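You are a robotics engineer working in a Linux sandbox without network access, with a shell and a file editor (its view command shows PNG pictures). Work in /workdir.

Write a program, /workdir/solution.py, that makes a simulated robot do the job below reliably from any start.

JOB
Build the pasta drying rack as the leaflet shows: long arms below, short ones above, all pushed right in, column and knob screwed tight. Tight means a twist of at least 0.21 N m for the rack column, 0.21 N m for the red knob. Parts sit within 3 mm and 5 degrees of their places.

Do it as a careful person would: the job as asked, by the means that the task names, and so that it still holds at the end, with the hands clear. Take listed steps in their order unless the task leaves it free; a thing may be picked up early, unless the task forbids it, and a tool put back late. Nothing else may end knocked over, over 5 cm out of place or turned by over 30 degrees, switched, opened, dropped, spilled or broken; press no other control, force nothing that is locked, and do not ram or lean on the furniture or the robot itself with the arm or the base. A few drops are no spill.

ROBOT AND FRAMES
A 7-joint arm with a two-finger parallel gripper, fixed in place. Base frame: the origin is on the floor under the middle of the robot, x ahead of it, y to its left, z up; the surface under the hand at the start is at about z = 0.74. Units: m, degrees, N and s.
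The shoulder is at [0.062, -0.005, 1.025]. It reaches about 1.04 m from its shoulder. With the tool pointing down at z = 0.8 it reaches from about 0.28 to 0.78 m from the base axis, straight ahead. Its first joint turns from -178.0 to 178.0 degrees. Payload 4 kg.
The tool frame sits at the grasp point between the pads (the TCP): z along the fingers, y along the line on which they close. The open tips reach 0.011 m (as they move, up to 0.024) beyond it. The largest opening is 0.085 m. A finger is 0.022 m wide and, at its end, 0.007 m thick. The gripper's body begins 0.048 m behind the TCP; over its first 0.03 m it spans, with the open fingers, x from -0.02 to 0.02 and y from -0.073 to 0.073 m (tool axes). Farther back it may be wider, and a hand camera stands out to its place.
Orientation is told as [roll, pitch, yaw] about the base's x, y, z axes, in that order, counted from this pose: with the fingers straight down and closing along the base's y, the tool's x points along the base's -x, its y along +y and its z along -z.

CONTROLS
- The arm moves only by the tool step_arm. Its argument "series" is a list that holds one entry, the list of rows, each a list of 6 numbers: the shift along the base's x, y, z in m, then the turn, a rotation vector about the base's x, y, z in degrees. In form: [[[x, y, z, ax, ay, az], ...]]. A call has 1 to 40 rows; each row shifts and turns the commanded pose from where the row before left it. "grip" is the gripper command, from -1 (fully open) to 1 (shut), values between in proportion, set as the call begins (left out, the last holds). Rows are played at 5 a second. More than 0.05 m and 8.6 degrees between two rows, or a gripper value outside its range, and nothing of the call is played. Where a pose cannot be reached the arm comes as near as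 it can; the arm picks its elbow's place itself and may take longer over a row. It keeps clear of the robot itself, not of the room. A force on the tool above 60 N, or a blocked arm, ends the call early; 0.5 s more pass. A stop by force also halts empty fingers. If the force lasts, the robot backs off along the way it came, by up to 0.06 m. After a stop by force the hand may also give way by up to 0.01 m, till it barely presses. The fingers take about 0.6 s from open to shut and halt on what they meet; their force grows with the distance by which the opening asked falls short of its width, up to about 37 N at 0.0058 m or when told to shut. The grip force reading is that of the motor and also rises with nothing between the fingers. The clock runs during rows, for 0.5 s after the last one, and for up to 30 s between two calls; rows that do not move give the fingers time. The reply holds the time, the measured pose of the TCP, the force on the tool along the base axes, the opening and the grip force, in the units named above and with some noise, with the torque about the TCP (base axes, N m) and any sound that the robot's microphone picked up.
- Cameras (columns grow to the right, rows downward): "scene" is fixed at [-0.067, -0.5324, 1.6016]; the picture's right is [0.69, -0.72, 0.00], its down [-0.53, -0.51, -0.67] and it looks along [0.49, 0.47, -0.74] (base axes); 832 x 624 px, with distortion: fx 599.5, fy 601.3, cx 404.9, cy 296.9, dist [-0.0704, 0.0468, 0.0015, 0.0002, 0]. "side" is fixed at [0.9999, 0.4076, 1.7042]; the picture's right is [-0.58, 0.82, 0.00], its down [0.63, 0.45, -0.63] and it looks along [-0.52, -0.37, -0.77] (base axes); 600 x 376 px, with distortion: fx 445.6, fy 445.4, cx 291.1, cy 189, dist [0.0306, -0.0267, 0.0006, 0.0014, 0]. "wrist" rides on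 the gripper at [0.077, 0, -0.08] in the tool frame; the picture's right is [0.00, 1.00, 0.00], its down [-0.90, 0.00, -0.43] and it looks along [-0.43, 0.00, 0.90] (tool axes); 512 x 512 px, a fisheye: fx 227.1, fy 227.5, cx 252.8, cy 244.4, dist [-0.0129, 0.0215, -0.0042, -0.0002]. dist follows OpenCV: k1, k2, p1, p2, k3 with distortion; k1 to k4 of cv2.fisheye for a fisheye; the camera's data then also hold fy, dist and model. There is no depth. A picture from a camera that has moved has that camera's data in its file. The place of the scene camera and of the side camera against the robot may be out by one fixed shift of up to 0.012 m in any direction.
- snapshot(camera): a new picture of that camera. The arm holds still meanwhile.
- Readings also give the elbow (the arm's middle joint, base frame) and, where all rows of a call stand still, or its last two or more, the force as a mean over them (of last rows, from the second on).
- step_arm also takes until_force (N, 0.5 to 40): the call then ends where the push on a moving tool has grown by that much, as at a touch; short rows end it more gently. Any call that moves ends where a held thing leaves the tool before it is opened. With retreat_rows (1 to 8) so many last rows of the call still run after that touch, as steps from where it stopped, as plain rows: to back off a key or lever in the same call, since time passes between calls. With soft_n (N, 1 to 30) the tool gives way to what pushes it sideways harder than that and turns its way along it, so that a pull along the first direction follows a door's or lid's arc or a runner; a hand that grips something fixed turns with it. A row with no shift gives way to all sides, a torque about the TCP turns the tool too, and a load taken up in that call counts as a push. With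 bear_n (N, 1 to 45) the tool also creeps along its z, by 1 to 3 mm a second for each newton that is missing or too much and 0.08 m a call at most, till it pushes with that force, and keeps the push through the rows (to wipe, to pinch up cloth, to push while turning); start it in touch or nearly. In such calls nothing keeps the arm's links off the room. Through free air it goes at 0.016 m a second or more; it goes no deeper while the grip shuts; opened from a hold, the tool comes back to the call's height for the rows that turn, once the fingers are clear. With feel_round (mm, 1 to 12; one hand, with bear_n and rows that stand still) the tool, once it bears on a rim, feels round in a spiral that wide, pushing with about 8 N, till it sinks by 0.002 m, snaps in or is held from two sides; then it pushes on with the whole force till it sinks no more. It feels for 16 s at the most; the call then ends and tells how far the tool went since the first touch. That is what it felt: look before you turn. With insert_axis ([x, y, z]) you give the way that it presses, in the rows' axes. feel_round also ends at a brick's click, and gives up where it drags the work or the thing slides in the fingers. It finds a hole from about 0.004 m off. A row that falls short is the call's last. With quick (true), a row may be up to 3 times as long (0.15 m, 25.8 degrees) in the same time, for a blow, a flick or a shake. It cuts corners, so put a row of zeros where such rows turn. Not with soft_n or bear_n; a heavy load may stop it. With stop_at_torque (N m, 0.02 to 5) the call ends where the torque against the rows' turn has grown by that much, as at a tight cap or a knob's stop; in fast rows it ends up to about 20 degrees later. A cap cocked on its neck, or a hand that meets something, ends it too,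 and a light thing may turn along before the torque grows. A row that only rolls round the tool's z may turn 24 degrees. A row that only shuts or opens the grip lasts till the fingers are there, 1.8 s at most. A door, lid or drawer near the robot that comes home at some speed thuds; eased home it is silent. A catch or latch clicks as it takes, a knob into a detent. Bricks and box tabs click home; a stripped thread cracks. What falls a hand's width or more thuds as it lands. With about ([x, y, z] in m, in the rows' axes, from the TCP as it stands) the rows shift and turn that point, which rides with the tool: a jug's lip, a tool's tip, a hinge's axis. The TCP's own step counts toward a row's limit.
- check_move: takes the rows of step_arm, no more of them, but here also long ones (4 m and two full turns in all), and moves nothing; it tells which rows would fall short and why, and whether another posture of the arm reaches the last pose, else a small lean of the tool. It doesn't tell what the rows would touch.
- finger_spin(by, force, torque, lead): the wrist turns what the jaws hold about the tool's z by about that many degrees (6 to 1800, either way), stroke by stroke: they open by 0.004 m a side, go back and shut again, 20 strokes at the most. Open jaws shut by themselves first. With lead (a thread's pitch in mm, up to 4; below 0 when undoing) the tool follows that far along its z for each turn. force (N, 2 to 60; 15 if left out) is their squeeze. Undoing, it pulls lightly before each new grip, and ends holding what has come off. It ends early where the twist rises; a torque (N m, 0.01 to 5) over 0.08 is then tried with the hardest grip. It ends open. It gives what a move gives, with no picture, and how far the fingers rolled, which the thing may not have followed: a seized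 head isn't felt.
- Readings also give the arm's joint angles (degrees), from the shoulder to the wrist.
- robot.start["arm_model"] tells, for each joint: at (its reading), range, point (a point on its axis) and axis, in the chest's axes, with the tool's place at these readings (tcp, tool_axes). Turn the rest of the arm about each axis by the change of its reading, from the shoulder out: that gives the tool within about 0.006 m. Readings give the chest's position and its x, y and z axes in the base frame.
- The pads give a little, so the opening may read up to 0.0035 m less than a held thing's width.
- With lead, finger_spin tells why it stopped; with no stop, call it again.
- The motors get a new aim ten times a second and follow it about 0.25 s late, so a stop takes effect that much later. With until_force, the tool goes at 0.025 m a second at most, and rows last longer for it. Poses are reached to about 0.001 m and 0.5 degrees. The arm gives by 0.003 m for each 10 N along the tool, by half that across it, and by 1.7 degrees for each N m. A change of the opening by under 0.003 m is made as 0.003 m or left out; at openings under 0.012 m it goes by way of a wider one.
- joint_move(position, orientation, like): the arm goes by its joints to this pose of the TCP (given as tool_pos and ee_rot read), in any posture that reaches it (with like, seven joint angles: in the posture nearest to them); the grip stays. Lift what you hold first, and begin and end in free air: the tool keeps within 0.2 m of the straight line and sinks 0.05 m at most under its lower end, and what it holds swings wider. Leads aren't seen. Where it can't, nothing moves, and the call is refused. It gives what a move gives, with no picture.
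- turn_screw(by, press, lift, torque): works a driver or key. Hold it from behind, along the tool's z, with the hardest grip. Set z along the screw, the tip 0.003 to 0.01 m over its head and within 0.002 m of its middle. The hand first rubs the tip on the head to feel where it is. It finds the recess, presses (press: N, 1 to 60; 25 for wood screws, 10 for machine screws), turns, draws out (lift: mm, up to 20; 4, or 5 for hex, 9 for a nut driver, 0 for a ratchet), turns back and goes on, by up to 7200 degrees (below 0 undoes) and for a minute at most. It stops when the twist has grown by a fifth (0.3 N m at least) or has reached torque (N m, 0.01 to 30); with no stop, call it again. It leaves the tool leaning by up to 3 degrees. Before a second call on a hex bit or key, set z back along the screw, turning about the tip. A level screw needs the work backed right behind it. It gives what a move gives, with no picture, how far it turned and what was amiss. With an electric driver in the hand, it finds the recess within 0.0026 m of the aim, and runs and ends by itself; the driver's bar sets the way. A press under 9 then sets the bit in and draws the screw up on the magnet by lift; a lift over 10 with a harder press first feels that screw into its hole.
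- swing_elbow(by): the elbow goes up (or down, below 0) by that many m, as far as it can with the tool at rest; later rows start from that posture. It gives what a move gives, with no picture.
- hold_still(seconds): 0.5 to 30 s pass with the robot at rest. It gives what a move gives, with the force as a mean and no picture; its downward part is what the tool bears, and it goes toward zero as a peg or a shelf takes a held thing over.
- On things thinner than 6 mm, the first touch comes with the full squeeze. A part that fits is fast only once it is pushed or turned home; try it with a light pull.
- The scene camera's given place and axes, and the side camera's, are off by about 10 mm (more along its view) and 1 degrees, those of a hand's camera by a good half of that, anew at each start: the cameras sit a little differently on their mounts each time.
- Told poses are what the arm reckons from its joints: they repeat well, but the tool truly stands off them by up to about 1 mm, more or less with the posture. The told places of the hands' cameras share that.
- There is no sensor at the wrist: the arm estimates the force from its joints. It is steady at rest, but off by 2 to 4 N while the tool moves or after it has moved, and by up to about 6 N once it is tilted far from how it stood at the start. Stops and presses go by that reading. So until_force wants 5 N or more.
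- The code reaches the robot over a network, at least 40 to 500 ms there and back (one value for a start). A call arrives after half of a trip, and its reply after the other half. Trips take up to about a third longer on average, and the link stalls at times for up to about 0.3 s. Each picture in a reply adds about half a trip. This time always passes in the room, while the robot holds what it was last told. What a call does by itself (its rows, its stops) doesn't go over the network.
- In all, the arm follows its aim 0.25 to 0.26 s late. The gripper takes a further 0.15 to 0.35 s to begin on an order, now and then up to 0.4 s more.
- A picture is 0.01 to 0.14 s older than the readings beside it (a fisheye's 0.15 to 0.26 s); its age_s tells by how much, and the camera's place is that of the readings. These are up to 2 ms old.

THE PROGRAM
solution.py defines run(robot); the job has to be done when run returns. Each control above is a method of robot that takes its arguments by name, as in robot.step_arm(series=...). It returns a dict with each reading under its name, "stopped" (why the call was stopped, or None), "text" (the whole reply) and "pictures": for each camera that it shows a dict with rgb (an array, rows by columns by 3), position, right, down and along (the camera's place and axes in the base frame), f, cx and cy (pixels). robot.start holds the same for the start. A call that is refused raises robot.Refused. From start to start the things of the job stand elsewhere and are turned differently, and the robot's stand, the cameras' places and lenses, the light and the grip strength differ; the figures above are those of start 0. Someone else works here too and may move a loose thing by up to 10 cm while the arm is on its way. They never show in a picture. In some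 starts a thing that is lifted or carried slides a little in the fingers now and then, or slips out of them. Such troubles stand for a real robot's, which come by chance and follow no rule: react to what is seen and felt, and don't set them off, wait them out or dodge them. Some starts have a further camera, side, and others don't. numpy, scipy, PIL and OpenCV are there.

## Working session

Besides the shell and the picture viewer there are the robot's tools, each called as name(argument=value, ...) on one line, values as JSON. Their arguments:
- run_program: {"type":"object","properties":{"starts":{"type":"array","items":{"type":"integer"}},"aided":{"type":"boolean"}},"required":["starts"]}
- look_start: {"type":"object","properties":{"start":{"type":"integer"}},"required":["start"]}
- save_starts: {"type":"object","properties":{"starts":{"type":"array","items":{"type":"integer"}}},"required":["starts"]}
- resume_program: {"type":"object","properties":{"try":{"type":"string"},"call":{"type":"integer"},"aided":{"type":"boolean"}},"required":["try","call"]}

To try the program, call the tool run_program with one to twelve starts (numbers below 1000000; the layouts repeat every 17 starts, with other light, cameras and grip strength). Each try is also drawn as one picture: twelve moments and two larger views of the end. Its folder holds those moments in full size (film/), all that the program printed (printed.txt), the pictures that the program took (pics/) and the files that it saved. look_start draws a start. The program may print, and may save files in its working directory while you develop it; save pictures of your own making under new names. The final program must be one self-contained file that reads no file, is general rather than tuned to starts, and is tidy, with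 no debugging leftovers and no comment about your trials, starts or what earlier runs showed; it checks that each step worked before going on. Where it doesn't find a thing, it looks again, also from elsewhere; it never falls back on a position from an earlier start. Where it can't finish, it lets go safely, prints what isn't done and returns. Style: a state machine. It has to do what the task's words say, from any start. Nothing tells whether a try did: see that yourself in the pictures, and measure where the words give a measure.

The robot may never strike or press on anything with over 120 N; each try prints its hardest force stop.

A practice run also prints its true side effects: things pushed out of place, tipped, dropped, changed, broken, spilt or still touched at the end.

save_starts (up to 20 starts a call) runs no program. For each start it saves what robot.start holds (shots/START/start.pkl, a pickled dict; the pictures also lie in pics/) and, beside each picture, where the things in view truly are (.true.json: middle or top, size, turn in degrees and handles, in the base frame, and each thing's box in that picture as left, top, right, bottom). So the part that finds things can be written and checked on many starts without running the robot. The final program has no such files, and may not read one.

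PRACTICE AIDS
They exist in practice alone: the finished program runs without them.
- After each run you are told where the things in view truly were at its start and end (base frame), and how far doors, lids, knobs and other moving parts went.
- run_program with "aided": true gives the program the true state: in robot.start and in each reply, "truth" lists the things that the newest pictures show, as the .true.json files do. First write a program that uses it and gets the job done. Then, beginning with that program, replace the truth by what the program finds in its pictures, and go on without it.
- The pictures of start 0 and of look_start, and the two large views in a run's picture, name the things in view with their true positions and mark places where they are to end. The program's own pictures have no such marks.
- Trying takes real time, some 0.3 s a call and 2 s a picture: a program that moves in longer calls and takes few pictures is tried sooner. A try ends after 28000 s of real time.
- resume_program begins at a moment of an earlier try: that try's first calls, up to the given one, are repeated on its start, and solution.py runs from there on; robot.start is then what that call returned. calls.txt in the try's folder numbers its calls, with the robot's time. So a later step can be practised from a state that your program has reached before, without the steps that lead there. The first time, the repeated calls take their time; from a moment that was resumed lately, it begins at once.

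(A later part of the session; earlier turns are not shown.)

```bash
cd /workdir; ls; wc -l src/*.py; cat src/10_base.py
```

```text
__pycache__
dev
pics
runs
shots
solution.py
src
start0
  160 src/10_base.py
  193 src/20_hand.py
  270 src/30_view.py
  288 src/40_find.py
   85 src/50_grip.py
  209 src/60_job.py
  523 src/70_states.py
 1728 total
import re
from collections import Counter
from contextlib import suppress
from itertools import islice, product

import cv2
import numpy as np
from scipy.ndimage import map_coordinates
from scipy.spatial.transform import Rotation

UP = np.array([0.0, 0.0, 1.0])
TOOL_DOWN = np.diag([-1.0, 1.0, -1.0])
CAMERA_AT = np.array([0.0773, 0.0, -0.0799])
CAMERA_AXES = np.array([[0.0, 1.0, 0.0], [-0.9028, 0.0, -0.43], [-0.43, 0.0, 0.9028]]).T
FULL_OPENING = 0.085
TABLE = 0.74
LOW, TALL = 0.04, 0.29
LEAFLET_LEAN = 0.4


class Trouble(Exception):
    """A step did not work; the state machine decides how to go on."""


class Dropped(Trouble):
    """The held part has left the fingers."""


class Slid(Trouble):
    """The held part has moved so far between the pads that it needs a new grip."""


class Hopeless(Trouble):
    """Trying again would not help."""


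# ---------------------------------------------------------------- geometry

def norm(v):
    return float(np.linalg.norm(v))


def unit(v):
    return v / np.maximum(np.linalg.norm(v, axis=-1, keepdims=True), 1e-12)


def flat(v):
    return np.asarray(v, float) * [1.0, 1.0, 0.0]


def at_height(p, z):
    return np.array([p[0], p[1], z])


def wrap(angle, period=360.0):
    return (angle + period / 2) % period - period / 2


def toward(heading):
    return np.array([np.cos(np.radians(heading)), np.sin(np.radians(heading)), 0.0])


def heading_of(v):
    return float(np.degrees(np.arctan2(v[1], v[0])))


def turn(vector):
    """Rotation matrix of a rotation vector in degrees."""
    return Rotation.from_rotvec(vector, degrees=True).as_matrix()


def turn_of(matrix):
    return Rotation.from_matrix(matrix).as_rotvec(degrees=True)


def turn_onto(a, b):
    """The shortest rotation that takes the unit vector a to b."""
    return turn(unit(np.cross(a, b)) * angle_between(a, b))


def angle_between(a, b):
    return float(np.degrees(np.arctan2(norm(np.cross(a, b)), np.dot(a, b))))


def frame_about(axis):
    x = unit(np.cross([0.0, 1.0, 0.0] if abs(axis[2]) > 0.7 else UP, axis))
    return np.column_stack([x, np.cross(axis, x), axis])


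def tool_frame(heading, lean=0.0, roll=0.0):
    """Tool axes with the camera's side toward heading, the fingers leaning that way and rolled about it."""
    return turn(UP * heading) @ turn([roll, 0, 0]) @ turn([0, -lean, 0]) @ np.diag([1.0, -1.0, -1.0])


def tool_heading(rot):
    return heading_of(rot[:, 1]) + 90.0


def tip_reach(opening):
    """How far the finger tips stand beyond the TCP at this opening."""
    return 0.0243 - 0.05715 * (1 - np.sqrt(1 - (opening / 0.1143 - 0.092) ** 2))


def low_corner(rot, opening):
    """From the TCP to the lowest edge of the pads."""
    return rot @ [-0.011 * np.sign(rot[2, 0]), 0.0, tip_reach(opening)]


# ---------------------------------------------------------------- the arm

class Kinematics:
    """The arm's own model, for choosing poses that it reaches with room to spare."""

    def __init__(self, start):
        model, chest = start["arm_model"], np.array(start["chest position"])
        self.zero = np.array(model["at"])
        self.limits = np.array(model["range"])
        self.points = np.array(model["point"]) + chest
        self.axes = unit(np.array(model["axis"]))
        self.tcp = np.array(model["tcp"]) + chest
        self.tool = np.array(model["tool_axes"]).T
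        self.base = flat(self.points[0])

    def bearing(self, p):
        return heading_of(p - self.base)

    def forward(self, q):
        """The pose of the tool and the places of the joints."""
        rot, shift, points = np.eye(3), np.zeros(3), []
        for joint, point in zip(turn(self.axes * (q - self.zero)[:, None]), self.points):
            points.append(rot @ point + shift)
            shift = shift + rot @ (point - joint @ point)
            rot = rot @ joint
        return rot @ self.tcp + shift, rot @ self.tool, np.array(points)

    def posture(self, p, rot):
        """The joint angles for a pose, with the elbow up and the wrist bent down."""
        shoulder, elbow, wrist = self.points[[1, 3, 5]]
        upper, fore = norm(elbow - shoulder), norm(wrist - elbow)
        reach = p - rot[:, 2] * norm(self.tcp - wrist) - at_height(self.base, shoulder[2])
        bend = np.arccos(np.clip((reach @ reach - upper ** 2 - fore ** 2) / (2 * upper * fore), -1, 1))
        lift = np.arctan2(norm(flat(reach)), reach[2]) - np.arctan2(fore * np.sin(bend), upper + fore * np.cos(bend))
        arm = [heading_of(reach), np.degrees(lift), 0.0, np.degrees(bend)]
        left = self.forward(np.array(arm + [0.0, 0.0, 0.0]))[1].T @ rot
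        hand = [np.arctan2(left[1, 2], -left[0, 2]), np.arccos(np.clip(left[2, 2], -1, 1)),
                np.arctan2(left[2, 1], left[2, 0])]
        return np.r_[arm, np.degrees(hand)]

    def leeway(self, q):
        """The degrees that a posture keeps from the joints' ends and from a straight elbow or wrist."""
        ends = min(np.min(q - self.limits[:, 0]), np.min(self.limits[:, 1] - q))
        return min(ends, q[3] - 12, q[5] - 4, 125 - abs(q[4]))

    @staticmethod
    def eased(q, end):
        """A posture near q whose joints are in their easy range, or no farther out of it than those of end."""
        low, high = np.array([[-160, -110, -9, 32, -105, 22, -150], [160, 110, 9, 126, 105, 97, 150]])
        easy = np.clip(q, np.minimum(low, end), np.maximum(high, end))
        easy[1] -= 0.43 * (easy[3] - q[3])
        return easy
```

```bash
cd /workdir; cat src/20_hand.py
```

```text
class Hand:
    """Moves the tool and keeps track of the pose that it was last told."""

    STILL = [np.zeros(6)]

    def __init__(self, robot):
        self.robot = robot
        self.arm = Kinematics(robot.start)
        self.room = Room(self.arm.base)
        self.mount = np.zeros(6)
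        self.load = self.lost = None
        self.span, self.wary = 0.0, False
        self.note(robot.start)

    @property
    def held(self):
        """The held part in the base frame."""
        return self.load.moved(self.p, self.rot)

    def hold(self, part):
        """Notes that the fingers have shut on a part, which sets its axis midway between the pads.

        An arm then counts as pointing to the camera's side, any other reversible part as pointing to the wrist.
        """
        load = part.moved(-self.rot.T @ self.p, self.rot.T)
        load = Part(part.shape, load.base * [1, 0, 1], load.axis * [1, 0, 1])
        backward = load.axis[0] < 0 if part.shape in HUB_OF else load.axis[2] > 0
        self.load, self.span = load.reversed() if part.shape.reversible and backward else load, self.opening

    def placing(self, point, place, axis, seed):
        """The pose near the axes seed that gives the held part this axis, with its point (tool axes) at a place."""
        rot = turn_onto(seed @ self.load.axis, axis) @ seed
        return place - rot @ point, rot

    def note(self, reply, keep_aim=False):
        self.reply = reply
        self.p = np.array(reply["tool_pos"])
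        self.rot = Rotation.from_euler("xyz", reply["ee_rot"], degrees=True).as_matrix() @ TOOL_DOWN
        self.force = np.array(reply.get("mean force", reply["wrist_force"]))  # DEV
        self.opening = reply["opening"]
        self.joints = np.array(reply["joint angles"])
        if not keep_aim:
            self.aim_p, self.aim_rot = self.p, self.rot
        if self.load and (self.opening < 0.005 or "left the tool" in (reply["stopped"] or "")):
            self.lost, self.load = self.held, None
            raise Dropped("the %s slipped out of the fingers" % self.lost.shape.name)

    def play(self, rows, **options):
        """Plays the rows; True if they all ran."""
        for first in range(0, len(rows), 40):
            part = np.array(rows[first:first + 40], float)
            reply = self.robot.step_arm(series=[part.tolist()], **options)
            for row in part:
                self.aim_p, self.aim_rot = self.aim_p + row[:3], turn(row[3:]) @ self.aim_rot
            cut = bool(reply["stopped"]) or "out of reach" in reply["text"]
            self.note(reply, keep_aim=not (cut or "bear_n" in options))
            if cut:
                return False
        return True

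    def follow(self, poses, step=0.04, **options):
        """Goes in straight lines through the poses and settles there; True if nothing stopped it."""
        rows, (p0, rot0) = [], (self.aim_p, self.aim_rot)
        for p, rot in poses:
            shift, spin = p - p0, turn_of(rot @ rot0.T)
            count = max(1, int(np.ceil(max(norm(shift) / step, norm(spin) / 8.4))))
            rows, p0, rot0 = rows + [np.r_[shift, spin] / count] * count, p, rot
        return self.play(rows + self.STILL * 2, **options)

    def shift(self, by, step=0.02, **options):
        return self.follow([(self.aim_p + by, self.aim_rot)], step, **options)

    def go(self, p, rot, within=0.003, point=np.zeros(3)):
        """A straight move through free air that brings a point of the tool to its place."""
        goal = p + rot @ point
        for _ in range(4):
            if not self.follow([(p, rot)], 0.025):
                raise Trouble("a move did not arrive: %s" % (self.reply["stopped"] or "out of reach"))
            miss = goal - self.p - self.rot @ point
            if norm(miss) < within:
                return
            p = p + 0.7 * miss

    def gaps(self, postures, low):
        """For each posture, the room round balls that cover the forearm, the gripper and what it holds."""
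        half = self.opening / 2 + 0.005
        balls = [(0, 0.05, -0.05, 0.025), (0, -0.05, -0.05, 0.025), (0, 0, -0.09, 0.042), (0.078, 0, -0.09, 0.022),
                 (0, 0, -0.17, 0.07), (0, 0, -0.26, 0.055), (0, half, 0.005, 0.015), (0, -half, 0.005, 0.015)]
        if self.load:
            radius, extent = self.load.shape.radius, self.load.shape.extent
            balls += [(*self.load.at(s), radius) for s in np.linspace(radius, max(extent - radius, radius), 8)]
        balls, middles = np.array(balls), []
        for p, rot, joints in map(self.arm.forward, postures):
            forearm = joints[5] + np.outer([0.0, 0.3, 0.6, 1.0], joints[3] - joints[5])
            middles.append(np.vstack([forearm, balls[:, :3] @ rot.T + p]))
        return self.room.clearance(np.array(middles), low) - np.r_[[0.055] * 4, balls[:, 3]]

    def ease(self, poses):
        """How well the arm takes these poses, in degrees of leeway; a lack of room counts against it."""
        postures = [self.arm.posture(*pose) for pose in poses]
        leeway = min(self.arm.leeway(q) for q in postures)
        if leeway < -8:
            return leeway - 1000
        gaps = self.gaps(postures, low=False)[:, :10]
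        lack = (np.maximum(0.025 - gaps, 0) + 8 * np.maximum(-gaps, 0)).sum(1).max()
        return min(4 * leeway, leeway, 20 + 0.1 * leeway) - 500 * lack - 0.02 * abs(postures[0][6] - self.joints[6])

    def lead_out(self, q, back, out, aside, height):
        """Postures that lead from one: back along the tool, out from the rack, and up to a height over the table."""
        p, rot = self.arm.forward(q)[:2]
        places = [p - rot[:, 2] * back]
        away = flat(places[0] - self.room.rack[0].base) if self.room.rack else UP
        away = unit(away - 0.02 * flat(rot[:, 2])) * (norm(away) < 0.35)
        places.append(places[0] + away * out + np.cross(UP, away) * aside)
        places.append(at_height(places[1], max(places[1][2], self.room.table + height)))
        return [self.arm.eased(q + wrap(self.arm.posture(place, rot) - q), q) for place in places]

    def lack(self, corners):
        """The postures along a chain of them, and how much room they lack at the worst place."""
        route = corners[:1] + [a + (b - a) * t for a, b in zip(corners, corners[1:])
                               for t in np.linspace(0, 1, 2 + int(np.abs(b - a).max() / 2.5))[1:]]
        gaps = self.gaps(route, low=True)
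        gone = np.r_[0, np.cumsum(np.abs(np.diff(route, axis=0)).max(1))][:, None]
        near_ends = np.minimum(gaps[0] + 0.001 * gone, gaps[-1] + 0.001 * (gone[-1] - gone)) - 0.004
        wanted = np.minimum(np.minimum(gaps[0], gaps[-1]).clip(0.01, 0.028), near_ends)
        return max(np.max(wanted - gaps), 0.0), route

    def route(self, p, rot):
        """Postures that lead to a pose: straight there if that is clear, or else round the rack or over the top."""
        first, last = self.arm.posture(self.aim_p, self.aim_rot), self.arm.posture(p, rot)
        first, routes = self.joints + wrap(first - self.joints), []
        heights = (0.0, 0.08, 0.12, 0.18, 0.25, 0.32, 0.38, 0.44)[6 * self.wary:]
        exits = ((0.0, 0.0, 0.0), (0.0, 0.06, 0.0), (0.06, 0.0, 0.0), (0.0, 0.12, 0.0))
        others = np.random.default_rng(0).uniform([-0.03, -0.02, -0.07], [0.13, 0.15, 0.07], (150, 2, 3))
        others = [(0.38, *pair) for pair in np.maximum(others, [0.0, 0.0, -1.0])]
        for height, leave, enter in [*product(heights, exits, exits), *others]:
            routes.append(self.lack([first, *self.lead_out(first, *leave, height),
                                     *self.lead_out(last, *enter, height)[::-1], last]))
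            if routes[-1][0] == 0:
                break
        lack, route = min(routes, key=lambda entry: entry[0])
        say("   route", len(routes), mm(lack)) if lack > 0 else None  # DEV
        if lack > (0.02 if self.load else 0.008):
            raise Trouble("there is no clear way for the hand")
        return route

    def paced(self, route):
        """The postures of a route that lie one row apart; a held part is carried more gently."""
        poses, (shift, spin) = [self.arm.forward(q)[:2] for q in route], (0.026, 6.5) if self.load else (0.044, 7.8)
        rows = np.cumsum([0] + [max(norm(b[0] - a[0]) / shift, norm(turn_of(b[1] @ a[1].T)) / spin, 1e-6)
                                for a, b in zip(poses, poses[1:])])
        marks = np.linspace(0, rows[-1], 2 + int(rows[-1]))[1:]
        return np.column_stack([np.interp(marks, rows, joint) for joint in np.transpose(route)])

    def travel(self, p, rot):
        """Goes through free air to a pose, clear of the room and with the elbow up."""
        for attempt in range(4):
            route = self.paced(self.route(p, rot))
            if attempt == 2:
                self.change_posture(route[min(4, len(route) - 1)])
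                continue
            arrived = self.follow([self.arm.forward(q)[:2] for q in route[:-1]] + [(p, rot)], step=0.049)
            self.wary = bool(self.reply["stopped"])
            if self.wary:
                raise Trouble("a move was stopped: %s" % self.reply["stopped"])
            if not arrived or abs(self.joints[2]) > min(20, max(self.arm.leeway(route[-1]), 8)):
                self.note(self.robot.swing_elbow(by=0.3))
            if arrived:
                break
            say("   fell short", attempt, self.joints)  # DEV
        else:
            raise Trouble("the arm finds no way to the pose")
        if norm(self.p - p) > 0.003 or norm(turn_of(self.rot @ rot.T)) > 1.5:
            self.go(p, rot)

    def change_posture(self, q):
        p, rot = self.arm.forward(q)[:2]
        angles = Rotation.from_matrix(rot @ TOOL_DOWN).as_euler("xyz", degrees=True)
        self.note(self.robot.joint_move(position=p.tolist(), orientation=angles.tolist(), like=q.tolist()))

    def open_to(self, width):
        self.play(self.STILL, grip=float(np.clip(1 - 2 * width / FULL_OPENING, -1, 1)))

    def release(self, wider):
        """Lets go of the held part, unless it has just slipped out, and gives it as it was left."""
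        part, self.load = self.held if self.load else self.lost, None
        self.open_to(self.span + wider)
        return part

    def look(self):
        return View(self.robot.snapshot(camera="wrist")["pictures"]["wrist"], self)
```

```bash
cd /workdir; cat src/30_view.py
```

```text
# ---------------------------------------------------------------- pictures

WARM, RED, LIGHT = np.array([1.0, 0.0, -1.0]), np.array([1.0, -1.5, 0.5]), np.ones(3) / 3


class View:
    """One picture of the wrist camera, with the pose of the tool that took it."""

    def __init__(self, picture, hand):
        self.rgb = cv2.GaussianBlur(picture["rgb"].astype(np.float32), (0, 0), 0.6)
        self.haze = 0.15 * float(self.rgb[100:300, 100:400].mean())
        self.focal = np.array([picture["f"], picture["fy"]])
        self.middle = np.array([picture["cx"], picture["cy"]])
        self.dist = np.array(picture["dist"], float)
        left, _, right = np.linalg.svd(np.column_stack([picture["right"], picture["down"], picture["along"]]))
        self.told_p, self.told_rot = np.array(picture["position"], float), left @ right
        self.tool_rot = self.told_rot @ CAMERA_AXES.T
        self.tool_p, self.opening = self.told_p - self.tool_rot @ CAMERA_AT, hand.opening
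        self.remount(hand.mount)

    def remount(self, mount):
        """Corrects the told pose by a shift (m) and a turn (rad) in the camera's own axes."""
        self.p = self.told_p + self.told_rot @ mount[:3]
        self.rot = self.told_rot @ turn(np.degrees(mount[3:]))

    def project(self, points):
        c = (points - self.p) @ self.rot
        radius = np.maximum(np.hypot(c[..., 0], c[..., 1]), 1e-9)
        angle = np.arctan2(radius, c[..., 2])
        bent = angle * np.polyval(np.r_[self.dist[3::-1], 1.0], angle ** 2)
        return c[..., :2] * (bent / radius)[..., None] * self.focal + self.middle

    def slant(self, point):
        """By how many degrees the line of sight to a point leans from the vertical."""
        return angle_between(self.p - point, UP)

    def colours_at(self, points):
        return self.colours(self.project(points))

    def tones_at(self, points, blend):
        return self.tone(self.colours_at(points), blend)

    def colours(self, pixels):
        where = [pixels[..., 1], pixels[..., 0]]
        return np.stack([map_coordinates(self.rgb[..., k], where, order=1, mode="nearest") for k in range(3)], -1)

    def tone(self, colours, blend):
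        """A blend of the channels, on a scale on which their differences hardly depend on the exposure."""
        return np.log((colours + self.haze) / (272 - colours)) @ blend

    def sees(self, points, margin=0.002):
        """Which points lie in the picture, away from the outline of the gripper."""
        eye = (self.p - self.tool_p) @ self.tool_rot
        rays = (points - self.tool_p) @ self.tool_rot - eye + 1e-9
        tip, half = tip_reach(self.opening), self.opening / 2
        boxes = [(0.017, -0.075, 0.075, -0.15, -0.052),
                 (0.011, half, half + 0.010, tip - 0.04, tip),
                 (0.014, half, half + 0.020, tip - 0.05, tip - 0.018),
                 (0.020, min(half, 0.01), half + 0.035, -0.06, tip - 0.04)]
        free = np.linalg.norm(self.project(points) - self.middle, axis=-1) < 240
        for x, y0, y1, z0, z1 in boxes:
            for side in (1, -1):
                a = (np.array([-x - margin, side * (y0 - margin), z0]) - eye) / rays
                b = (np.array([x + margin, side * (y1 + margin), z1 + margin]) - eye) / rays
                enter, leave = np.minimum(a, b).max(-1), np.maximum(a, b).min(-1)
                free &= ~((enter < leave) & (leave > 0) & (enter < 1.5))
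        return free

    def edges(self, points, tangents, normals, reach, blends):
        """Looks across an outline for the edge where the tone of one of the blends falls outward.

        Gives the edge's pixels, the outline's normals in the picture and the edge's strength.
        """
        pixels = self.project(points)
        along = unit(self.project(points + 1e-4 * tangents) - pixels)
        across = along[:, ::-1] * [1, -1]
        across *= np.sign(((self.project(points + 1e-4 * normals) - pixels) * across).sum(1))[:, None]
        steps = np.arange(-reach - 3, reach + 3.01, 0.5)
        line = pixels[:, None] + steps[None, :, None] * across[:, None]
        profile = np.mean([self.colours(line + k * along[:, None]) for k in (-1, 0, 1)], 0)
        tones = self.tone(profile, np.transpose(blends))
        fall = (tones[:, 4:-8] - tones[:, 8:-4]).max(2) * np.exp(-0.5 * (steps[6:-6] / (1.2 * reach)) ** 2)
        each, best = np.arange(len(points)), fall.argmax(1) + 6
        glow = profile ** 1.6
        contrast = glow[each, best - 4] - glow[each, best + 4]
        near = (glow[each[:, None], best[:, None] + np.arange(-6, 7)] * contrast[:, None]).sum(2)
        slope = near[:, :-2] - near[:, 2:]
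        peak = slope[:, 1:-1].argmax(1) + 1
        a, b, c = slope[each, peak - 1], slope[each, peak], slope[each, peak + 1]
        offset = steps[best] + 0.5 * (peak - 5 + np.clip(0.5 * (a - c) / np.minimum(a - 2 * b + c, -1e-6), -1, 1))
        return pixels + offset[:, None] * across, across, fall.max(1)


# ---------------------------------------------------------------- the parts

class Shape:
    """A turned part, in mm: its profile (height, radius), the tone that sets it off, and how high its axis lies."""

    def __init__(self, name, profile, blend=WARM, count=1, lies=None, bore=None, rod=0):
        self.name, self.blend, self.count, self.lies = name, blend, count, lies and lies / 1000
        self.z, self.r = np.array(profile, float).T / 1000
        self.length, self.radius = self.z[-1], self.r.max()
        self.bore, self.extent = bore and bore / 1000, self.length + rod / 1000
        self.reversible = np.allclose(self.r, self.r[::-1])
        self.edge_blends = [blend, 0.3 * LIGHT] if blend is WARM else [blend]

    def outline(self, eye):
        """Points, tangents and outward normals of the silhouette that an eye sees, in the part's axes."""
        z, r = np.r_[0.0, self.z, self.length], np.r_[0.0, self.r, 0.0]
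        faces = unit(np.column_stack([np.diff(z), -np.diff(r)]))
        distance, bearing = np.hypot(eye[0], eye[1]) + 1e-9, np.arctan2(eye[1], eye[0])
        pieces = []
        for j in range(1, len(z) - 1):
            if faces[j - 1, 0] * faces[j, 1] > faces[j - 1, 1] * faces[j, 0]:
                spokes = ring(int(np.clip(4200 * r[j], 32, 160)))
                facing = [faces[k, 0] * (spokes @ eye - r[j]) + faces[k, 1] * (eye[2] - z[j]) > 0 for k in (j - 1, j)]
                spokes = spokes[facing[0] != facing[1]]
                out = faces[j - 1] + faces[j]
                pieces.append((spokes * r[j] + UP * z[j], np.cross(UP, spokes), spokes * out[0] + UP * out[1]))
            count = int(np.hypot(z[j + 1] - z[j], r[j + 1] - r[j]) / 0.0015)
            cosine = (r[j] - faces[j, 1] * (eye[2] - z[j]) / max(faces[j, 0], 1e-9)) / distance
            if count and abs(cosine) < 1:
                for side in (1, -1):
                    spoke = toward(np.degrees(bearing + side * np.arccos(cosine)))
                    a, b = spoke * r[j] + UP * z[j], spoke * r[j + 1] + UP * z[j + 1]
                    pieces.append((a + (np.arange(count)[:, None] + 0.5) / count * (b - a),
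                                   np.tile(unit(b - a), (count, 1)),
                                   np.tile(spoke * faces[j, 0] + UP * faces[j, 1], (count, 1))))
        points, tangents, normals = (np.vstack(x) for x in zip(*pieces))
        shown = ~self.holds(points[:, None] + unit(eye - points)[:, None] * np.geomspace(0.002, 0.2, 24)[:, None],
                            -0.0003).any(1)
        return points[shown], tangents[shown], normals[shown]

    def holds(self, points, margin):
        radius = np.interp(points[..., 2], self.z, self.r, left=-1, right=-1)
        return np.hypot(points[..., 0], points[..., 1]) < radius + margin


def ring(count):
    angles = np.linspace(0, 2 * np.pi, count, endpoint=False)
    return np.column_stack([np.cos(angles), np.sin(angles), 0 * angles])


def bevelled(radius, length, bevel):
    return [(0, radius - bevel), (bevel, radius), (length - bevel, radius), (length, radius - bevel)]


FOOT = Shape("marble foot", [(0, 89), (1, 90), (25.5, 90), (27, 88.5)], WARM + 0.3 * LIGHT, rod=30)
COLLAR = Shape("collar", [(0, 27), (10.5, 27), (16, 19.2), (18, 13)], WARM - 0.5 * LIGHT, bore=4.2)
COLUMN = Shape("column", [(0, 14), (1, 15), (22, 15), (29, 13.6), (92, 13.6), (98, 14.8), (105, 14.8)],
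               lies=15, rod=95)
LARGE_HUB = Shape("large hub", bevelled(29, 24, 1), WARM - 0.5 * LIGHT, bore=5.05)
SLEEVE = Shape("spacer sleeve", bevelled(13.45, 36, 0.5), bore=5.05)
SMALL_HUB = Shape("small hub", bevelled(24, 24, 1), WARM - 0.5 * LIGHT, bore=5.05)
KNOB = Shape("red knob", [(0, 10), (4.5, 10), (4.6, 12.5), (9, 16), (21, 16), (27, 13.2)], RED)
LONG_ARM = Shape("long arm", bevelled(6, 165, 1.2), count=6, lies=18)
SHORT_ARM = Shape("short arm", bevelled(6, 115, 1.2), count=4, lies=18)
SHAPES = [FOOT, COLLAR, COLUMN, LARGE_HUB, LONG_ARM, SLEEVE, SMALL_HUB, SHORT_ARM, KNOB]
HUB_OF = {LONG_ARM: LARGE_HUB, SHORT_ARM: SMALL_HUB}


class Part:
    """A shape at a place: the middle of its base, and its axis."""

    def __init__(self, shape, base, axis=UP):
        self.shape, self.base, self.axis = shape, np.array(base, float), unit(np.array(axis, float))
        self.support = self.accord = 0.0

    def at(self, length):
        return self.base + self.axis * length

    @property
    def centre(self):
        return self.at(self.shape.length / 2)

    @property
    def top(self):
        return self.at(self.shape.length)

    @property
    def lying(self):
        return abs(self.axis[2]) < 0.7

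    def spine(self, count):
        """Points along the axis, nearly from end to end."""
        return self.base + np.outer(np.linspace(0.05, 0.95, count), self.top - self.base)

    def moved(self, shift, rot=np.eye(3)):
        return Part(self.shape, rot @ self.base + shift, rot @ self.axis)

    def reversed(self):
        return Part(self.shape, self.top, -self.axis)

    def distance(self, points):
        """How far points lie from the part, as seen from above."""
        run = flat(self.axis) * self.shape.extent
        share = np.clip(flat(points - self.base) @ run / (run @ run + 1e-12), 0, 1)
        return np.linalg.norm(flat(points - self.base) - share[..., None] * run, axis=-1) - self.shape.radius

    def gap(self, points):
        """How far points lie from the cylinders that enclose the part's body and its rod."""
        along = (points - self.base) @ self.axis
        aside = np.linalg.norm(points - self.base - along[..., None] * self.axis, axis=-1)
        cylinders = (self.shape.radius, self.shape.length), (0.005, self.shape.extent)
        return np.min([np.max([aside - r, -along, along - length], axis=0) for r, length in cylinders], axis=0)

    def overlaps(self, other):
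        """Whether two finds are one and the same thing."""
        return np.median(other.distance(self.spine(5))) < 0.004

    def hides(self, eye, points):
        """Which points the part hides from an eye."""
        ray = points[:, None] + (eye - points)[:, None] * np.linspace(0.0, 0.95, 80)[:, None]
        return self.shape.holds((ray - self.base) @ frame_about(self.axis), 0.002).any(1)

    def sightings(self, view, reach, before=()):
        """Outline points, how their pixels answer to a shift, their misses (px) and whether an edge was there."""
        axes, shape = frame_about(self.axis), self.shape
        eye = (view.p - self.base) @ axes
        outlines = [shape.outline(eye) + (shape.edge_blends,)]
        if shape.bore and reach < 6 and abs(eye[2]) - shape.length > 0.5 * np.hypot(eye[0], eye[1]):
            spokes, face = ring(32), UP * shape.length * (eye[2] > 0)
            outlines.append((spokes * shape.bore + face, np.cross(UP, spokes), spokes, [-LIGHT]))
        found = []
        for points, tangents, normals, blends in outlines:
            points = points @ axes.T + self.base
            shown = view.sees(points)
            for other in before:
                shown &= ~other.hides(view.p, points)
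            points = points[shown]
            edge, across, strength = view.edges(points, tangents[shown] @ axes.T, normals[shown] @ axes.T,
                                                reach, blends)
            pixels = view.project(points)
            slopes = [((view.project(points + 1e-5 * e) - pixels) * across).sum(1) / 1e-5 for e in np.eye(3)]
            found.append((points, np.column_stack(slopes), ((edge - pixels) * across).sum(1), strength > 0.08))
        return [np.concatenate(x) for x in zip(*found)]


def robust_solve(jacobian, misses, prior, pull, scale):
    """Least squares that pays little heed to stray edges; the rows of prior hold the step near pull."""
    step = np.zeros(jacobian.shape[1])
    for width in (4.0, 2.0, 1.4, 1.0, 1.0, 1.0):
        weight = 1.0 / (1 + ((misses - jacobian @ step) / (width * scale)) ** 2) ** 2 / (3 * scale) ** 2
        step = np.linalg.solve(jacobian.T @ (jacobian * weight[:, None]) + prior.T @ prior,
                               jacobian.T @ (misses * weight) + prior.T @ prior @ pull)
    return step


def fit(views, guess, slack=(0.02, 0.02, 1e-5), sway=(0.001, 0.001, 0.001), axes=np.eye(3), reach=10, before=()):
    """Lays a part's outline onto the edges of the pictures.

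    slack (m) and sway (degrees) tell how far it may shift along and turn about the given axes.
    Its support is then the share of the outline that lies on an edge; its accord counts only where edges show.
    """
    prior = np.kron(np.eye(2), axes.T) / np.r_[slack, np.radians(sway)][:, None]
    part, gone = guess, np.zeros(6)
    for span in [r for r in (24, 16, 10, 10, 6, 4, 3, 2, 2) if r <= reach]:
        points, slopes, misses, seen = (np.concatenate(x) for x in zip(*(part.sightings(v, span, before)
                                                                         for v in views)))
        if seen.sum() < 12:
            return part.moved(0.0)
        jacobian = np.hstack([slopes, np.cross(points - part.centre, slopes)])
        step = robust_solve(jacobian[seen], misses[seen], prior, -gone, max(0.5, span / 4))
        rot = turn(np.degrees(step[3:]))
        part, gone = part.moved(part.centre - rot @ part.centre + step[:3], rot), gone + step
        hits = seen * np.exp(-0.5 * ((misses - jacobian @ step) / 0.8) ** 2)
        part.support, part.accord = float(hits.mean()), float(hits[seen].mean())
    return part
```

```bash
cd /workdir; cat src/40_find.py src/50_grip.py
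```

```text
# ---------------------------------------------------------------- finding things

class Plan:
    """A square of a level plane, as a grid of cells."""

    def __init__(self, middle, half, cell):
        self.corner, self.cell = np.array(middle) - [half, half, 0.0], cell
        steps = np.arange(int(2 * half / cell)) * cell
        self.points = self.corner + np.stack(np.meshgrid(steps, steps, 0.0, indexing="ij"), -1)[:, :, 0]

    def read(self, grid, points):
        cells = np.clip(np.rint((points - self.corner) / self.cell).astype(int), 0, len(grid) - 1)
        return grid[cells[..., 0], cells[..., 1]]

    def tones(self, view, blend):
        return cv2.GaussianBlur(view.tones_at(self.points, blend).astype(np.float32), (0, 0), 0.8)

    def distance_to(self, mask):
        return cv2.distanceTransform((~mask).astype(np.uint8), cv2.DIST_L2, 5) * self.cell

    def bare(self, view):
        """The cells that a picture shows, and those that are the table's top: wide even areas of the coldest tone."""
        seen = view.sees(self.points, 0.004) & (unit(view.p - self.points)[..., 2] > 0.42)
        tone = np.where(seen, self.tones(view, WARM), np.float32(9))
        even = seen & (tone - cv2.erode(tone, np.ones((9, 9), np.uint8)) < 0.2)
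        count, labels = cv2.connectedComponents((self.distance_to(~even) > 0.02).astype(np.uint8))
        level = np.percentile(tone[seen], 5)
        cold = np.isin(labels, [k for k in range(1, count) if np.median(tone[labels == k]) < level + 0.3])
        return seen, even & ((self.distance_to(cold) < 0.025) | (tone < level + 0.2))


class Room:
    """The table, the loose parts on it, and what the hand has to keep clear of: the rack, the leaflet, the wall."""

    def __init__(self, base):
        self.base, self.table = base, TABLE
        self.plan = Plan(base + [0.3, 0.0, self.table], 1.0, 0.006)
        self.to_tall = self.to_wall = self.to_edge = np.ones(self.plan.points.shape[:2])
        self.taken, self.counts = self.to_tall < 0, 0
        self.loose, self.rack = [], []

    def chart(self, views, anew=True):
        """Maps the table's edge, what is taken up on it, and the big things that stand on it or behind it."""
        plan = self.plan
        looks, votes = self.counts = np.sum([plan.bare(view) for view in views], axis=0) + (0 if anew else self.counts)
        bare, wide = votes > 0, np.argwhere(plan.distance_to(2 * votes <= looks) > 0.03)[:, ::-1]
        if not len(wide):
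            raise Trouble("the table is not in sight")
        top = cv2.fillConvexPoly(np.zeros(bare.shape, np.uint8), cv2.convexHull(wide), 1) > 0
        top = plan.distance_to(top) < 0.035
        behind = np.any([plan.read(top, self.base + (plan.points - self.base) * share)
                         for share in np.linspace(0.2, 1, 30)], axis=0)
        depth = plan.distance_to(bare | ~behind)
        labels = cv2.connectedComponents((depth > 0.04).astype(np.uint8))[1]
        tall = (plan.distance_to(np.isin(labels, labels[depth > 0.125])) < 0.055) & ~bare
        self.to_tall = plan.distance_to(tall) - plan.distance_to(~tall)
        self.to_wall, self.to_edge = plan.distance_to(tall & ~top) - 0.035, plan.distance_to(~top & ~tall)
        self.taken = ~bare & (self.to_edge > 0)

    def renew(self, views):
        """Brings the map of what is taken up in line with new pictures."""
        looks, votes = np.sum([self.plan.bare(view) for view in views], axis=0)
        self.taken = np.where(looks > 1, self.to_edge > 0, self.taken) & (votes == 0)

    def remove(self, part):
        """Notes that a loose part has left its place; a cradle stays."""
        self.loose = [other for other in self.loose if other is not part]
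        if not self.cradled(part):
            self.taken &= part.distance(self.plan.points) > 0.015

    def cradled(self, part):
        heights = np.array([part.base[2], part.top[2]]) - self.table
        return part.shape in HUB_OF and np.abs(heights - part.shape.lies).max() < 0.004

    def floor(self, points):
        """The height of what lies under these points: the table or the foot."""
        return self.table + FOOT.length * any(foot.distance(points).min() < 0 for foot in self.rack[:1])

    def vacant(self, points, parts, nearer):
        """Which points keep clear of the parts, and of the table's edge and the tall things but for so much."""
        return np.all([self.plan.read(self.to_edge - 0.03, points) > -nearer,
                       self.plan.read(self.to_tall, points) > -nearer,
                       *(part.distance(points) > 0.006 for part in parts)], axis=0)

    def clearance(self, points, low):
        """How far points are from the tall things, from the rack and, with low, from the layer of loose parts."""
        height = points[..., 2] - self.table
        under = points - unit(flat(points - self.base)) * LEAFLET_LEAN * height.clip(0, TALL)[..., None]
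        tall = np.minimum(self.plan.read(self.to_tall, under), self.plan.read(self.to_wall, points) + 0.035)
        return np.min([np.maximum(tall, height - TALL), *([height - LOW] if low else []),
                       *(part.gap(points) for part in self.rack)], axis=0)

    def space_round(self, part):
        """A map of the distance to whatever else than this part is on the table."""
        points = self.plan.points
        taken = self.taken & (part.distance(points) > 0.012)
        for other in self.loose + self.rack[:2]:
            if other is not part:
                taken |= other.distance(points) < 0.002
        return self.plan.distance_to(taken)


def standing_match(plan, tone, places, view, shape):
    """How much a part standing at each place would stand out from its surroundings."""
    smear = flat(places - view.p)[:, None] * shape.length / 2 / (view.p[2] - places[0, 2])
    spokes = ring(16)
    inner = places[:, None] + spokes * 0.7 * shape.radius
    outer = places[:, None] + spokes * (shape.radius + 0.006) + smear * np.sign((spokes * smear).sum(2, keepdims=True))
    inner, outer = np.sort(plan.read(tone, inner)), np.sort(plan.read(tone, outer))
    return (inner[:, 3] + inner.mean(1) - outer[:, -6] - outer.mean(1)) / 2


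def lying_match(plan, tone, places, shape, heading, leaning):
    """How much a part lying at each place with this heading would stand out from its surroundings.

    One that may be leaning looks longer or shorter, and one of its ends may touch something.
    """
    along, aside, width = toward(heading), toward(heading + 90), shape.radius - 0.005
    spine = np.outer(np.linspace(-1, 1, 9), along) * (shape.length / 2 - 0.007)
    sides = np.vstack([spine + aside * side * (1.4 * shape.radius + 0.004) for side in (1, -1)])
    ends = (np.outer([-1, -1, 1, 1], along) * (shape.length * (0.6 if leaning else 0.5) + 0.008)
            + np.outer([-1, 1, -1, 1], aside) * width)
    inner, sides, ends = (plan.read(tone, places[:, None] + x) for x in (spine, sides, ends))
    least, ends = (inner[:, 1:-1].min(1), np.sort(ends)[:, 1]) if leaning else (inner.min(1), np.sort(ends)[:, 2])
    return (least + inner.mean(1)) / 2 - np.maximum(np.sort(sides)[:, -6], ends)


def proposals(view, shape, lying, level, allowed, leaning=False):
    """Allowed places at which the picture may show a part with its middle at that level, the likeliest first."""
    spread = 1.1 * (view.p[2] - level)
    plan = Plan(at_height(view.p, level), spread + 0.1, 0.002)
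    places = plan.points[::2, ::2].reshape(-1, 3)
    places = places[(np.linalg.norm(flat(places - view.p), axis=1) < spread) & allowed(places)]
    places = places[view.sees(places)]
    if not len(places):
        return
    tone = plan.tones(view, shape.blend)
    tone = np.clip(tone - np.percentile(plan.read(tone, places), 30), 0.0, 1.2)
    places = places[plan.read(cv2.dilate(tone, np.ones((5, 5), np.uint8)), places) > 0.25]
    if not len(places):
        return
    if lying:
        headings = np.arange(0, 180, 3 if shape.lies else 15)
        matches = np.array([lying_match(plan, tone, places, shape, heading, leaning) for heading in headings])
        match, axes = matches.max(0), np.array([toward(heading) for heading in headings])[matches.argmax(0)]
    else:
        match, axes = standing_match(plan, tone, places, view, shape), np.tile(UP, (len(places), 1))
    while match.max() > 0.25:
        best = match.argmax()
        yield Part(shape, places[best] - axes[best] * shape.length / 2, axes[best]), match[best]
        match[np.linalg.norm(places - places[best], axis=1) < 0.02] = 0


def lay_on(view, guess, reach, height=1e-5):
    """Fits a part that has kept its height and its slope."""
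    return fit([view], guess, (0.02, 0.02, height), (0.001, 0.001, 5 if guess.lying else 0.001), reach=reach)


def warmth(view, part):
    """How much warmer a part looks than the table round it, along nearly all of its middle that is in sight."""
    spine = part.spine(25)
    around, spine = (spine[:, None] + ring(12) * 0.1).reshape(-1, 3), spine[view.sees(spine)]
    if not len(spine):
        return 0.0
    return float(np.percentile(view.tones_at(spine, WARM), 12) - np.percentile(view.tones_at(around, WARM), 15))


def rod_first(view, column):
    """The column turned so that its axis points to the end at which the picture shows the rod."""
    def rod_tone(part):
        spine = part.base + np.outer(np.linspace(0.12, 0.18, 14), part.axis)
        tones = view.tones_at(spine[:, None] + np.outer(np.arange(-9, 10) * 0.002, np.cross(UP, part.axis)), WARM)
        return np.median(tones[:, 5:-5] - np.maximum(tones[:, :-10], tones[:, 10:]), axis=0).max()
    return max(column, column.reversed(), key=rod_tone)


def worth_of(part, match, view, room):
    """How far a find can be trusted: by its outline, its contrast, and how freely the camera saw it."""
    slant = norm(flat(part.centre - view.p)) / (view.p[2] - room.table)
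    spine = part.spine(9)
    hidden = ~view.sees(spine)
    for other in room.rack[1:] if part.shape is not FOOT else []:
        hidden |= other.hides(view.p, spine)
    return part.support * min(1.0, match / 0.6) * (1 - hidden.mean()) - 0.1 * slant


def laid_out(views, room, shape, taken):
    """The likely places of a part that stands or lies in the way in which it is laid out, with their worth."""
    level = room.table + (shape.lies or shape.length / 2)
    for view in views:
        guesses = proposals(view, shape, bool(shape.lies), level, lambda places: room.vacant(places, taken, 0.0))
        for guess, match in islice(guesses, shape.count + 3):
            part = lay_on(view, guess, 6, height=0.003)
            if shape is COLUMN:
                part = lay_on(view, rod_first(view, part), 4, height=0.003)
            yield worth_of(part, match, view, room), part.moved(UP * (level - part.centre[2]))


def find_parts(views, room, wanted):
    """The parts that the pictures show as they are laid out; wanted lists a shape once for each part of it."""
    found, wanted = [], list(wanted)
    for kinds in ([FOOT], [LONG_ARM], [SHORT_ARM], [COLUMN], [KNOB], [COLLAR, LARGE_HUB, SMALL_HUB], [SLEEVE]):
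        ranked = [entry for shape in kinds if shape in wanted for entry in laid_out(views, room, shape, found)]
        for worth, part in sorted(ranked, key=lambda entry: -entry[0]):
            if worth > 0.3 and part.shape in wanted and all(other.distance(part.centre) > 0.006 for other in found):
                found.append(part)
                wanted.remove(part.shape)
    return found


def strayed(view, room, shape, wood):
    """The likely poses of a part that has come to rest in any way, also on or against the foot, with their worth."""
    taken = [part for part in room.loose if not (part.lying and shape in HUB_OF)] + room.rack[1:3]

    def on_table(places):
        return room.vacant(places, taken, 0.02)

    def on_foot(places):
        return on_table(places) & (room.rack[0].distance(places) < shape.length / 2)
    rests = [(True, shape.radius)] + ([] if shape.lies else [(False, shape.length / 2)])
    rests = [(*rest, on_table) for rest in rests] + [(lying, height + FOOT.length, on_foot) for lying, height in rests]
    for lying, height, allowed in rests + [(True, shape.lies, on_table)] * (shape in HUB_OF):
        guesses = proposals(view, shape, lying, room.table + height, allowed, leaning=bool(shape.lies))
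        for guess, match in islice(guesses, shape.count + 8):
            if not shape.lies:
                part = lay_on(view, guess, 6, height=0.003)
            else:
                guess = rod_first(view, lay_on(view, guess, 6)) if shape is COLUMN else guess
                part = fit([view], guess, (0.02, 0.02, 0.005), (8, 8, 5), reach=16, before=room.rack[1:])
            if not shape.lies or warmth(view, part) > 0.6 * wood:
                yield worth_of(part, match, view, room), part


def find_strays(views, room, shape, wood):
    """Places where a part may have come to rest, the likeliest first, each with its possible poses."""
    ranked, places = [entry for view in views for entry in strayed(view, room, shape, wood)], []
    for worth, part in sorted(ranked, key=lambda entry: -entry[0]):
        if worth > 0.1 and not any(part.overlaps(other) for other in room.loose):
            same = [poses for poses in places if norm(flat(poses[0].centre - part.centre)) < 0.025]
            same[0].append(part) if same else places.append([part])
    return places


def fit_mount(views, parts, mount, reach):
    """Finds how the camera truly sits on the hand, and the table's height, from several views of standing parts."""
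    parts, rise = list(parts), 0.0
    prior = np.diag(1 / np.r_[[0.006] * 3, [0.012] * 3, 0.002, [0.03] * 2 * len(parts)])
    for span in [r for r in (16, 16, 10, 6, 6, 4, 3, 2, 2) if r <= reach]:
        rows, misses = [], []
        for view in views:
            view.remount(mount)
            for k, part in enumerate(parts):
                if view.slant(part.centre) > 55:
                    continue
                points, slopes, miss, seen = part.sightings(view, span)
                own = np.kron(np.eye(len(parts))[k], slopes[:, :2])
                row = np.hstack([-slopes @ view.rot, -np.cross(points - view.p, slopes) @ view.rot, slopes[:, 2:], own])
                rows.append(row[seen])
                misses.append(miss[seen])
        step = robust_solve(np.vstack(rows), np.concatenate(misses), prior,
                            np.r_[-mount, -rise, np.zeros(2 * len(parts))], max(0.6, span / 3))
        mount, rise = mount + step[:6], rise + step[6]
        parts = [part.moved(np.r_[shift, step[6]]) for part, shift in zip(parts, step[7:].reshape(-1, 2))]
    return mount, parts


def socket_match(view, hub, azimuths):
    """How much darker than its rim an open socket would look at each azimuth of a hub's side."""
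    def lights(spots, sunk):
        angles = np.radians(azimuths)[:, None] + np.arcsin(spots[:, 0] / hub.shape.radius)
        points = np.stack([np.cos(angles), np.sin(angles), 0 * angles], -1) * (hub.shape.radius - sunk)
        points = (points + np.outer(spots[:, 1] + 0.00125, UP)) @ turn_onto(UP, hub.axis).T + hub.centre
        return np.log(view.colours_at(points)[..., 0] + view.haze)
    rim = lights(np.vstack([ring(12) * 0.0075, ring(12) * 0.009]), 0.0)
    return np.sort(rim)[:, :20].mean(1) - lights(np.vstack([ring(6) * 0.002, ring(12) * 0.0045]), 0.001).mean(1)


def turn_of_arms(view, arms, middle):
    """By how many degrees the arms of a hub stand turned from where they are held to be."""
    spines = np.array([arm.at(s) - middle for arm in arms for s in np.linspace(0.04, arm.shape.length - 0.005, 12)])
    lanes = spines + unit(np.cross(UP, spines)) * np.array([-0.009, -0.005, 0.005, 0.009])[:, None, None]

    def match(angle):
        tones = view.tones_at(middle + lanes @ turn(UP * angle).T, WARM)
        return np.median(tones[1] + tones[2] - tones[0] - tones[3])
    return max(np.arange(-30, 30, 0.5), key=match)


# ---------------------------------------------------------------- grips

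GRIP_FROM_TIP = {LONG_ARM: 0.1, SHORT_ARM: 0.063}


class Grip:
    """A way to take a part: the tool's heading (for a lying part, against its axis), lean and roll.

    A lying part is taken at the given length from its base, where it has the given width.
    """

    def __init__(self, heading, lean, roll=0.0, length=None, width=None):
        self.heading, self.lean, self.roll, self.length, self.width = heading, lean, roll, length, width

    def span(self, part):
        return self.width or 2 * part.shape.radius

    def opening(self, part):
        return self.span(part) + (0.010 if self.span(part) < 0.02 else 0.016)

    def axes(self, part):
        if self.length is None:
            return tool_frame(self.heading, self.lean)
        slope = turn_onto(unit(flat(part.axis)), part.axis)
        return slope @ tool_frame(heading_of(part.axis) + self.heading, self.lean, self.roll)

    def depth(self, part, room):
        """How far the tips can reach past the axis of a lying part."""
        rot, point, half = self.axes(part), part.at(self.length), self.opening(part) / 2 + 0.007
        floor = room.floor(point + np.outer([-half, 0, half], rot[:, 1]))
        return min((point[2] - floor - 0.001 - 0.011 * abs(rot[2, 0]) - half * abs(rot[2, 1])) / -rot[2, 2], 0.007)

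    def pose(self, part, room, back=0.0):
        """The pose of the tool at the grip, or that far before it on the steepest way in between the fingers."""
        rot = self.axes(part)
        if self.length is None:
            p = min(part.base, part.top, key=UP.dot) + UP * 0.004 - low_corner(rot, self.span(part))
        else:
            p = part.at(self.length) + rot[:, 2] * (self.depth(part, room) - tip_reach(self.span(part)))
        return p + unit(UP - rot[:, 1] * rot[2, 1]) * back, rot

    def fingers(self, part, room):
        """The outer corners of the open fingers."""
        p, rot = self.pose(part, room)
        half, tip = self.opening(part) / 2, tip_reach(self.opening(part))
        steps = ((0.011, 0.008, 0.0), (0.014, 0.018, 0.02), (0.02, 0.033, 0.042))
        return p + np.array([(a * x, b * (half + y), tip - z) for x, y, z in steps
                             for a, b in product((-1, 0, 1), (-1, 1))]) @ rot.T


def standing_grips(shape):
    """Grips from all sides; they lean far enough for the rod to pass the palm."""
    leans = {LARGE_HUB: (40, 50), SLEEVE: (40, 50, 25)}.get(shape, (30, 45, 10, -15))
    return [Grip(heading, lean) for lean in leans for heading in range(0, 360, 10)]


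def erecting_grips(shape):
    """Grips on a lying part that lean so far that the hand can stand it up."""
    length, width = (0.06, 0.0275) if shape is COLUMN else (shape.length / 2, None)
    return [Grip(heading, lean, roll, length, width) for lean in (45, 32) for roll in (0, -12, 12)
            for heading in (180, 0)[:1 + shape.reversible]]


def carrying_grips(shape):
    """Grips near the point of balance, for moving a lying part to a better place."""
    length, width = (0.122, 0.0095) if shape is COLUMN else (shape.length / 2, None)
    return [Grip(heading, lean, roll, length, width) for lean in (0, 20, 40) for roll in (0, -15, 15, -30, 30)
            for heading in (0, 180)]


def tipping_grips():
    """Grips on a standing part that lean so far that the hand can lay it on its side."""
    return [Grip(heading, 60) for heading in range(0, 360, 20)]


def arm_grips(shape, cradled):
    """Grips with the camera toward either end; that end goes into the hub."""
    if cradled:
        ways = product([GRIP_FROM_TIP[shape]], (20, 8), (0, -12, 12, -22, 22))
    else:
        ways = product((0.11, 0.13) if shape is LONG_ARM else (0.063, 0.085), (0, 10, 20), (0, -10, 10))
    return [Grip(heading, lean, roll, ahead if heading else shape.length - ahead)
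            for ahead, lean, roll in ways for heading in (0, 180)]
```

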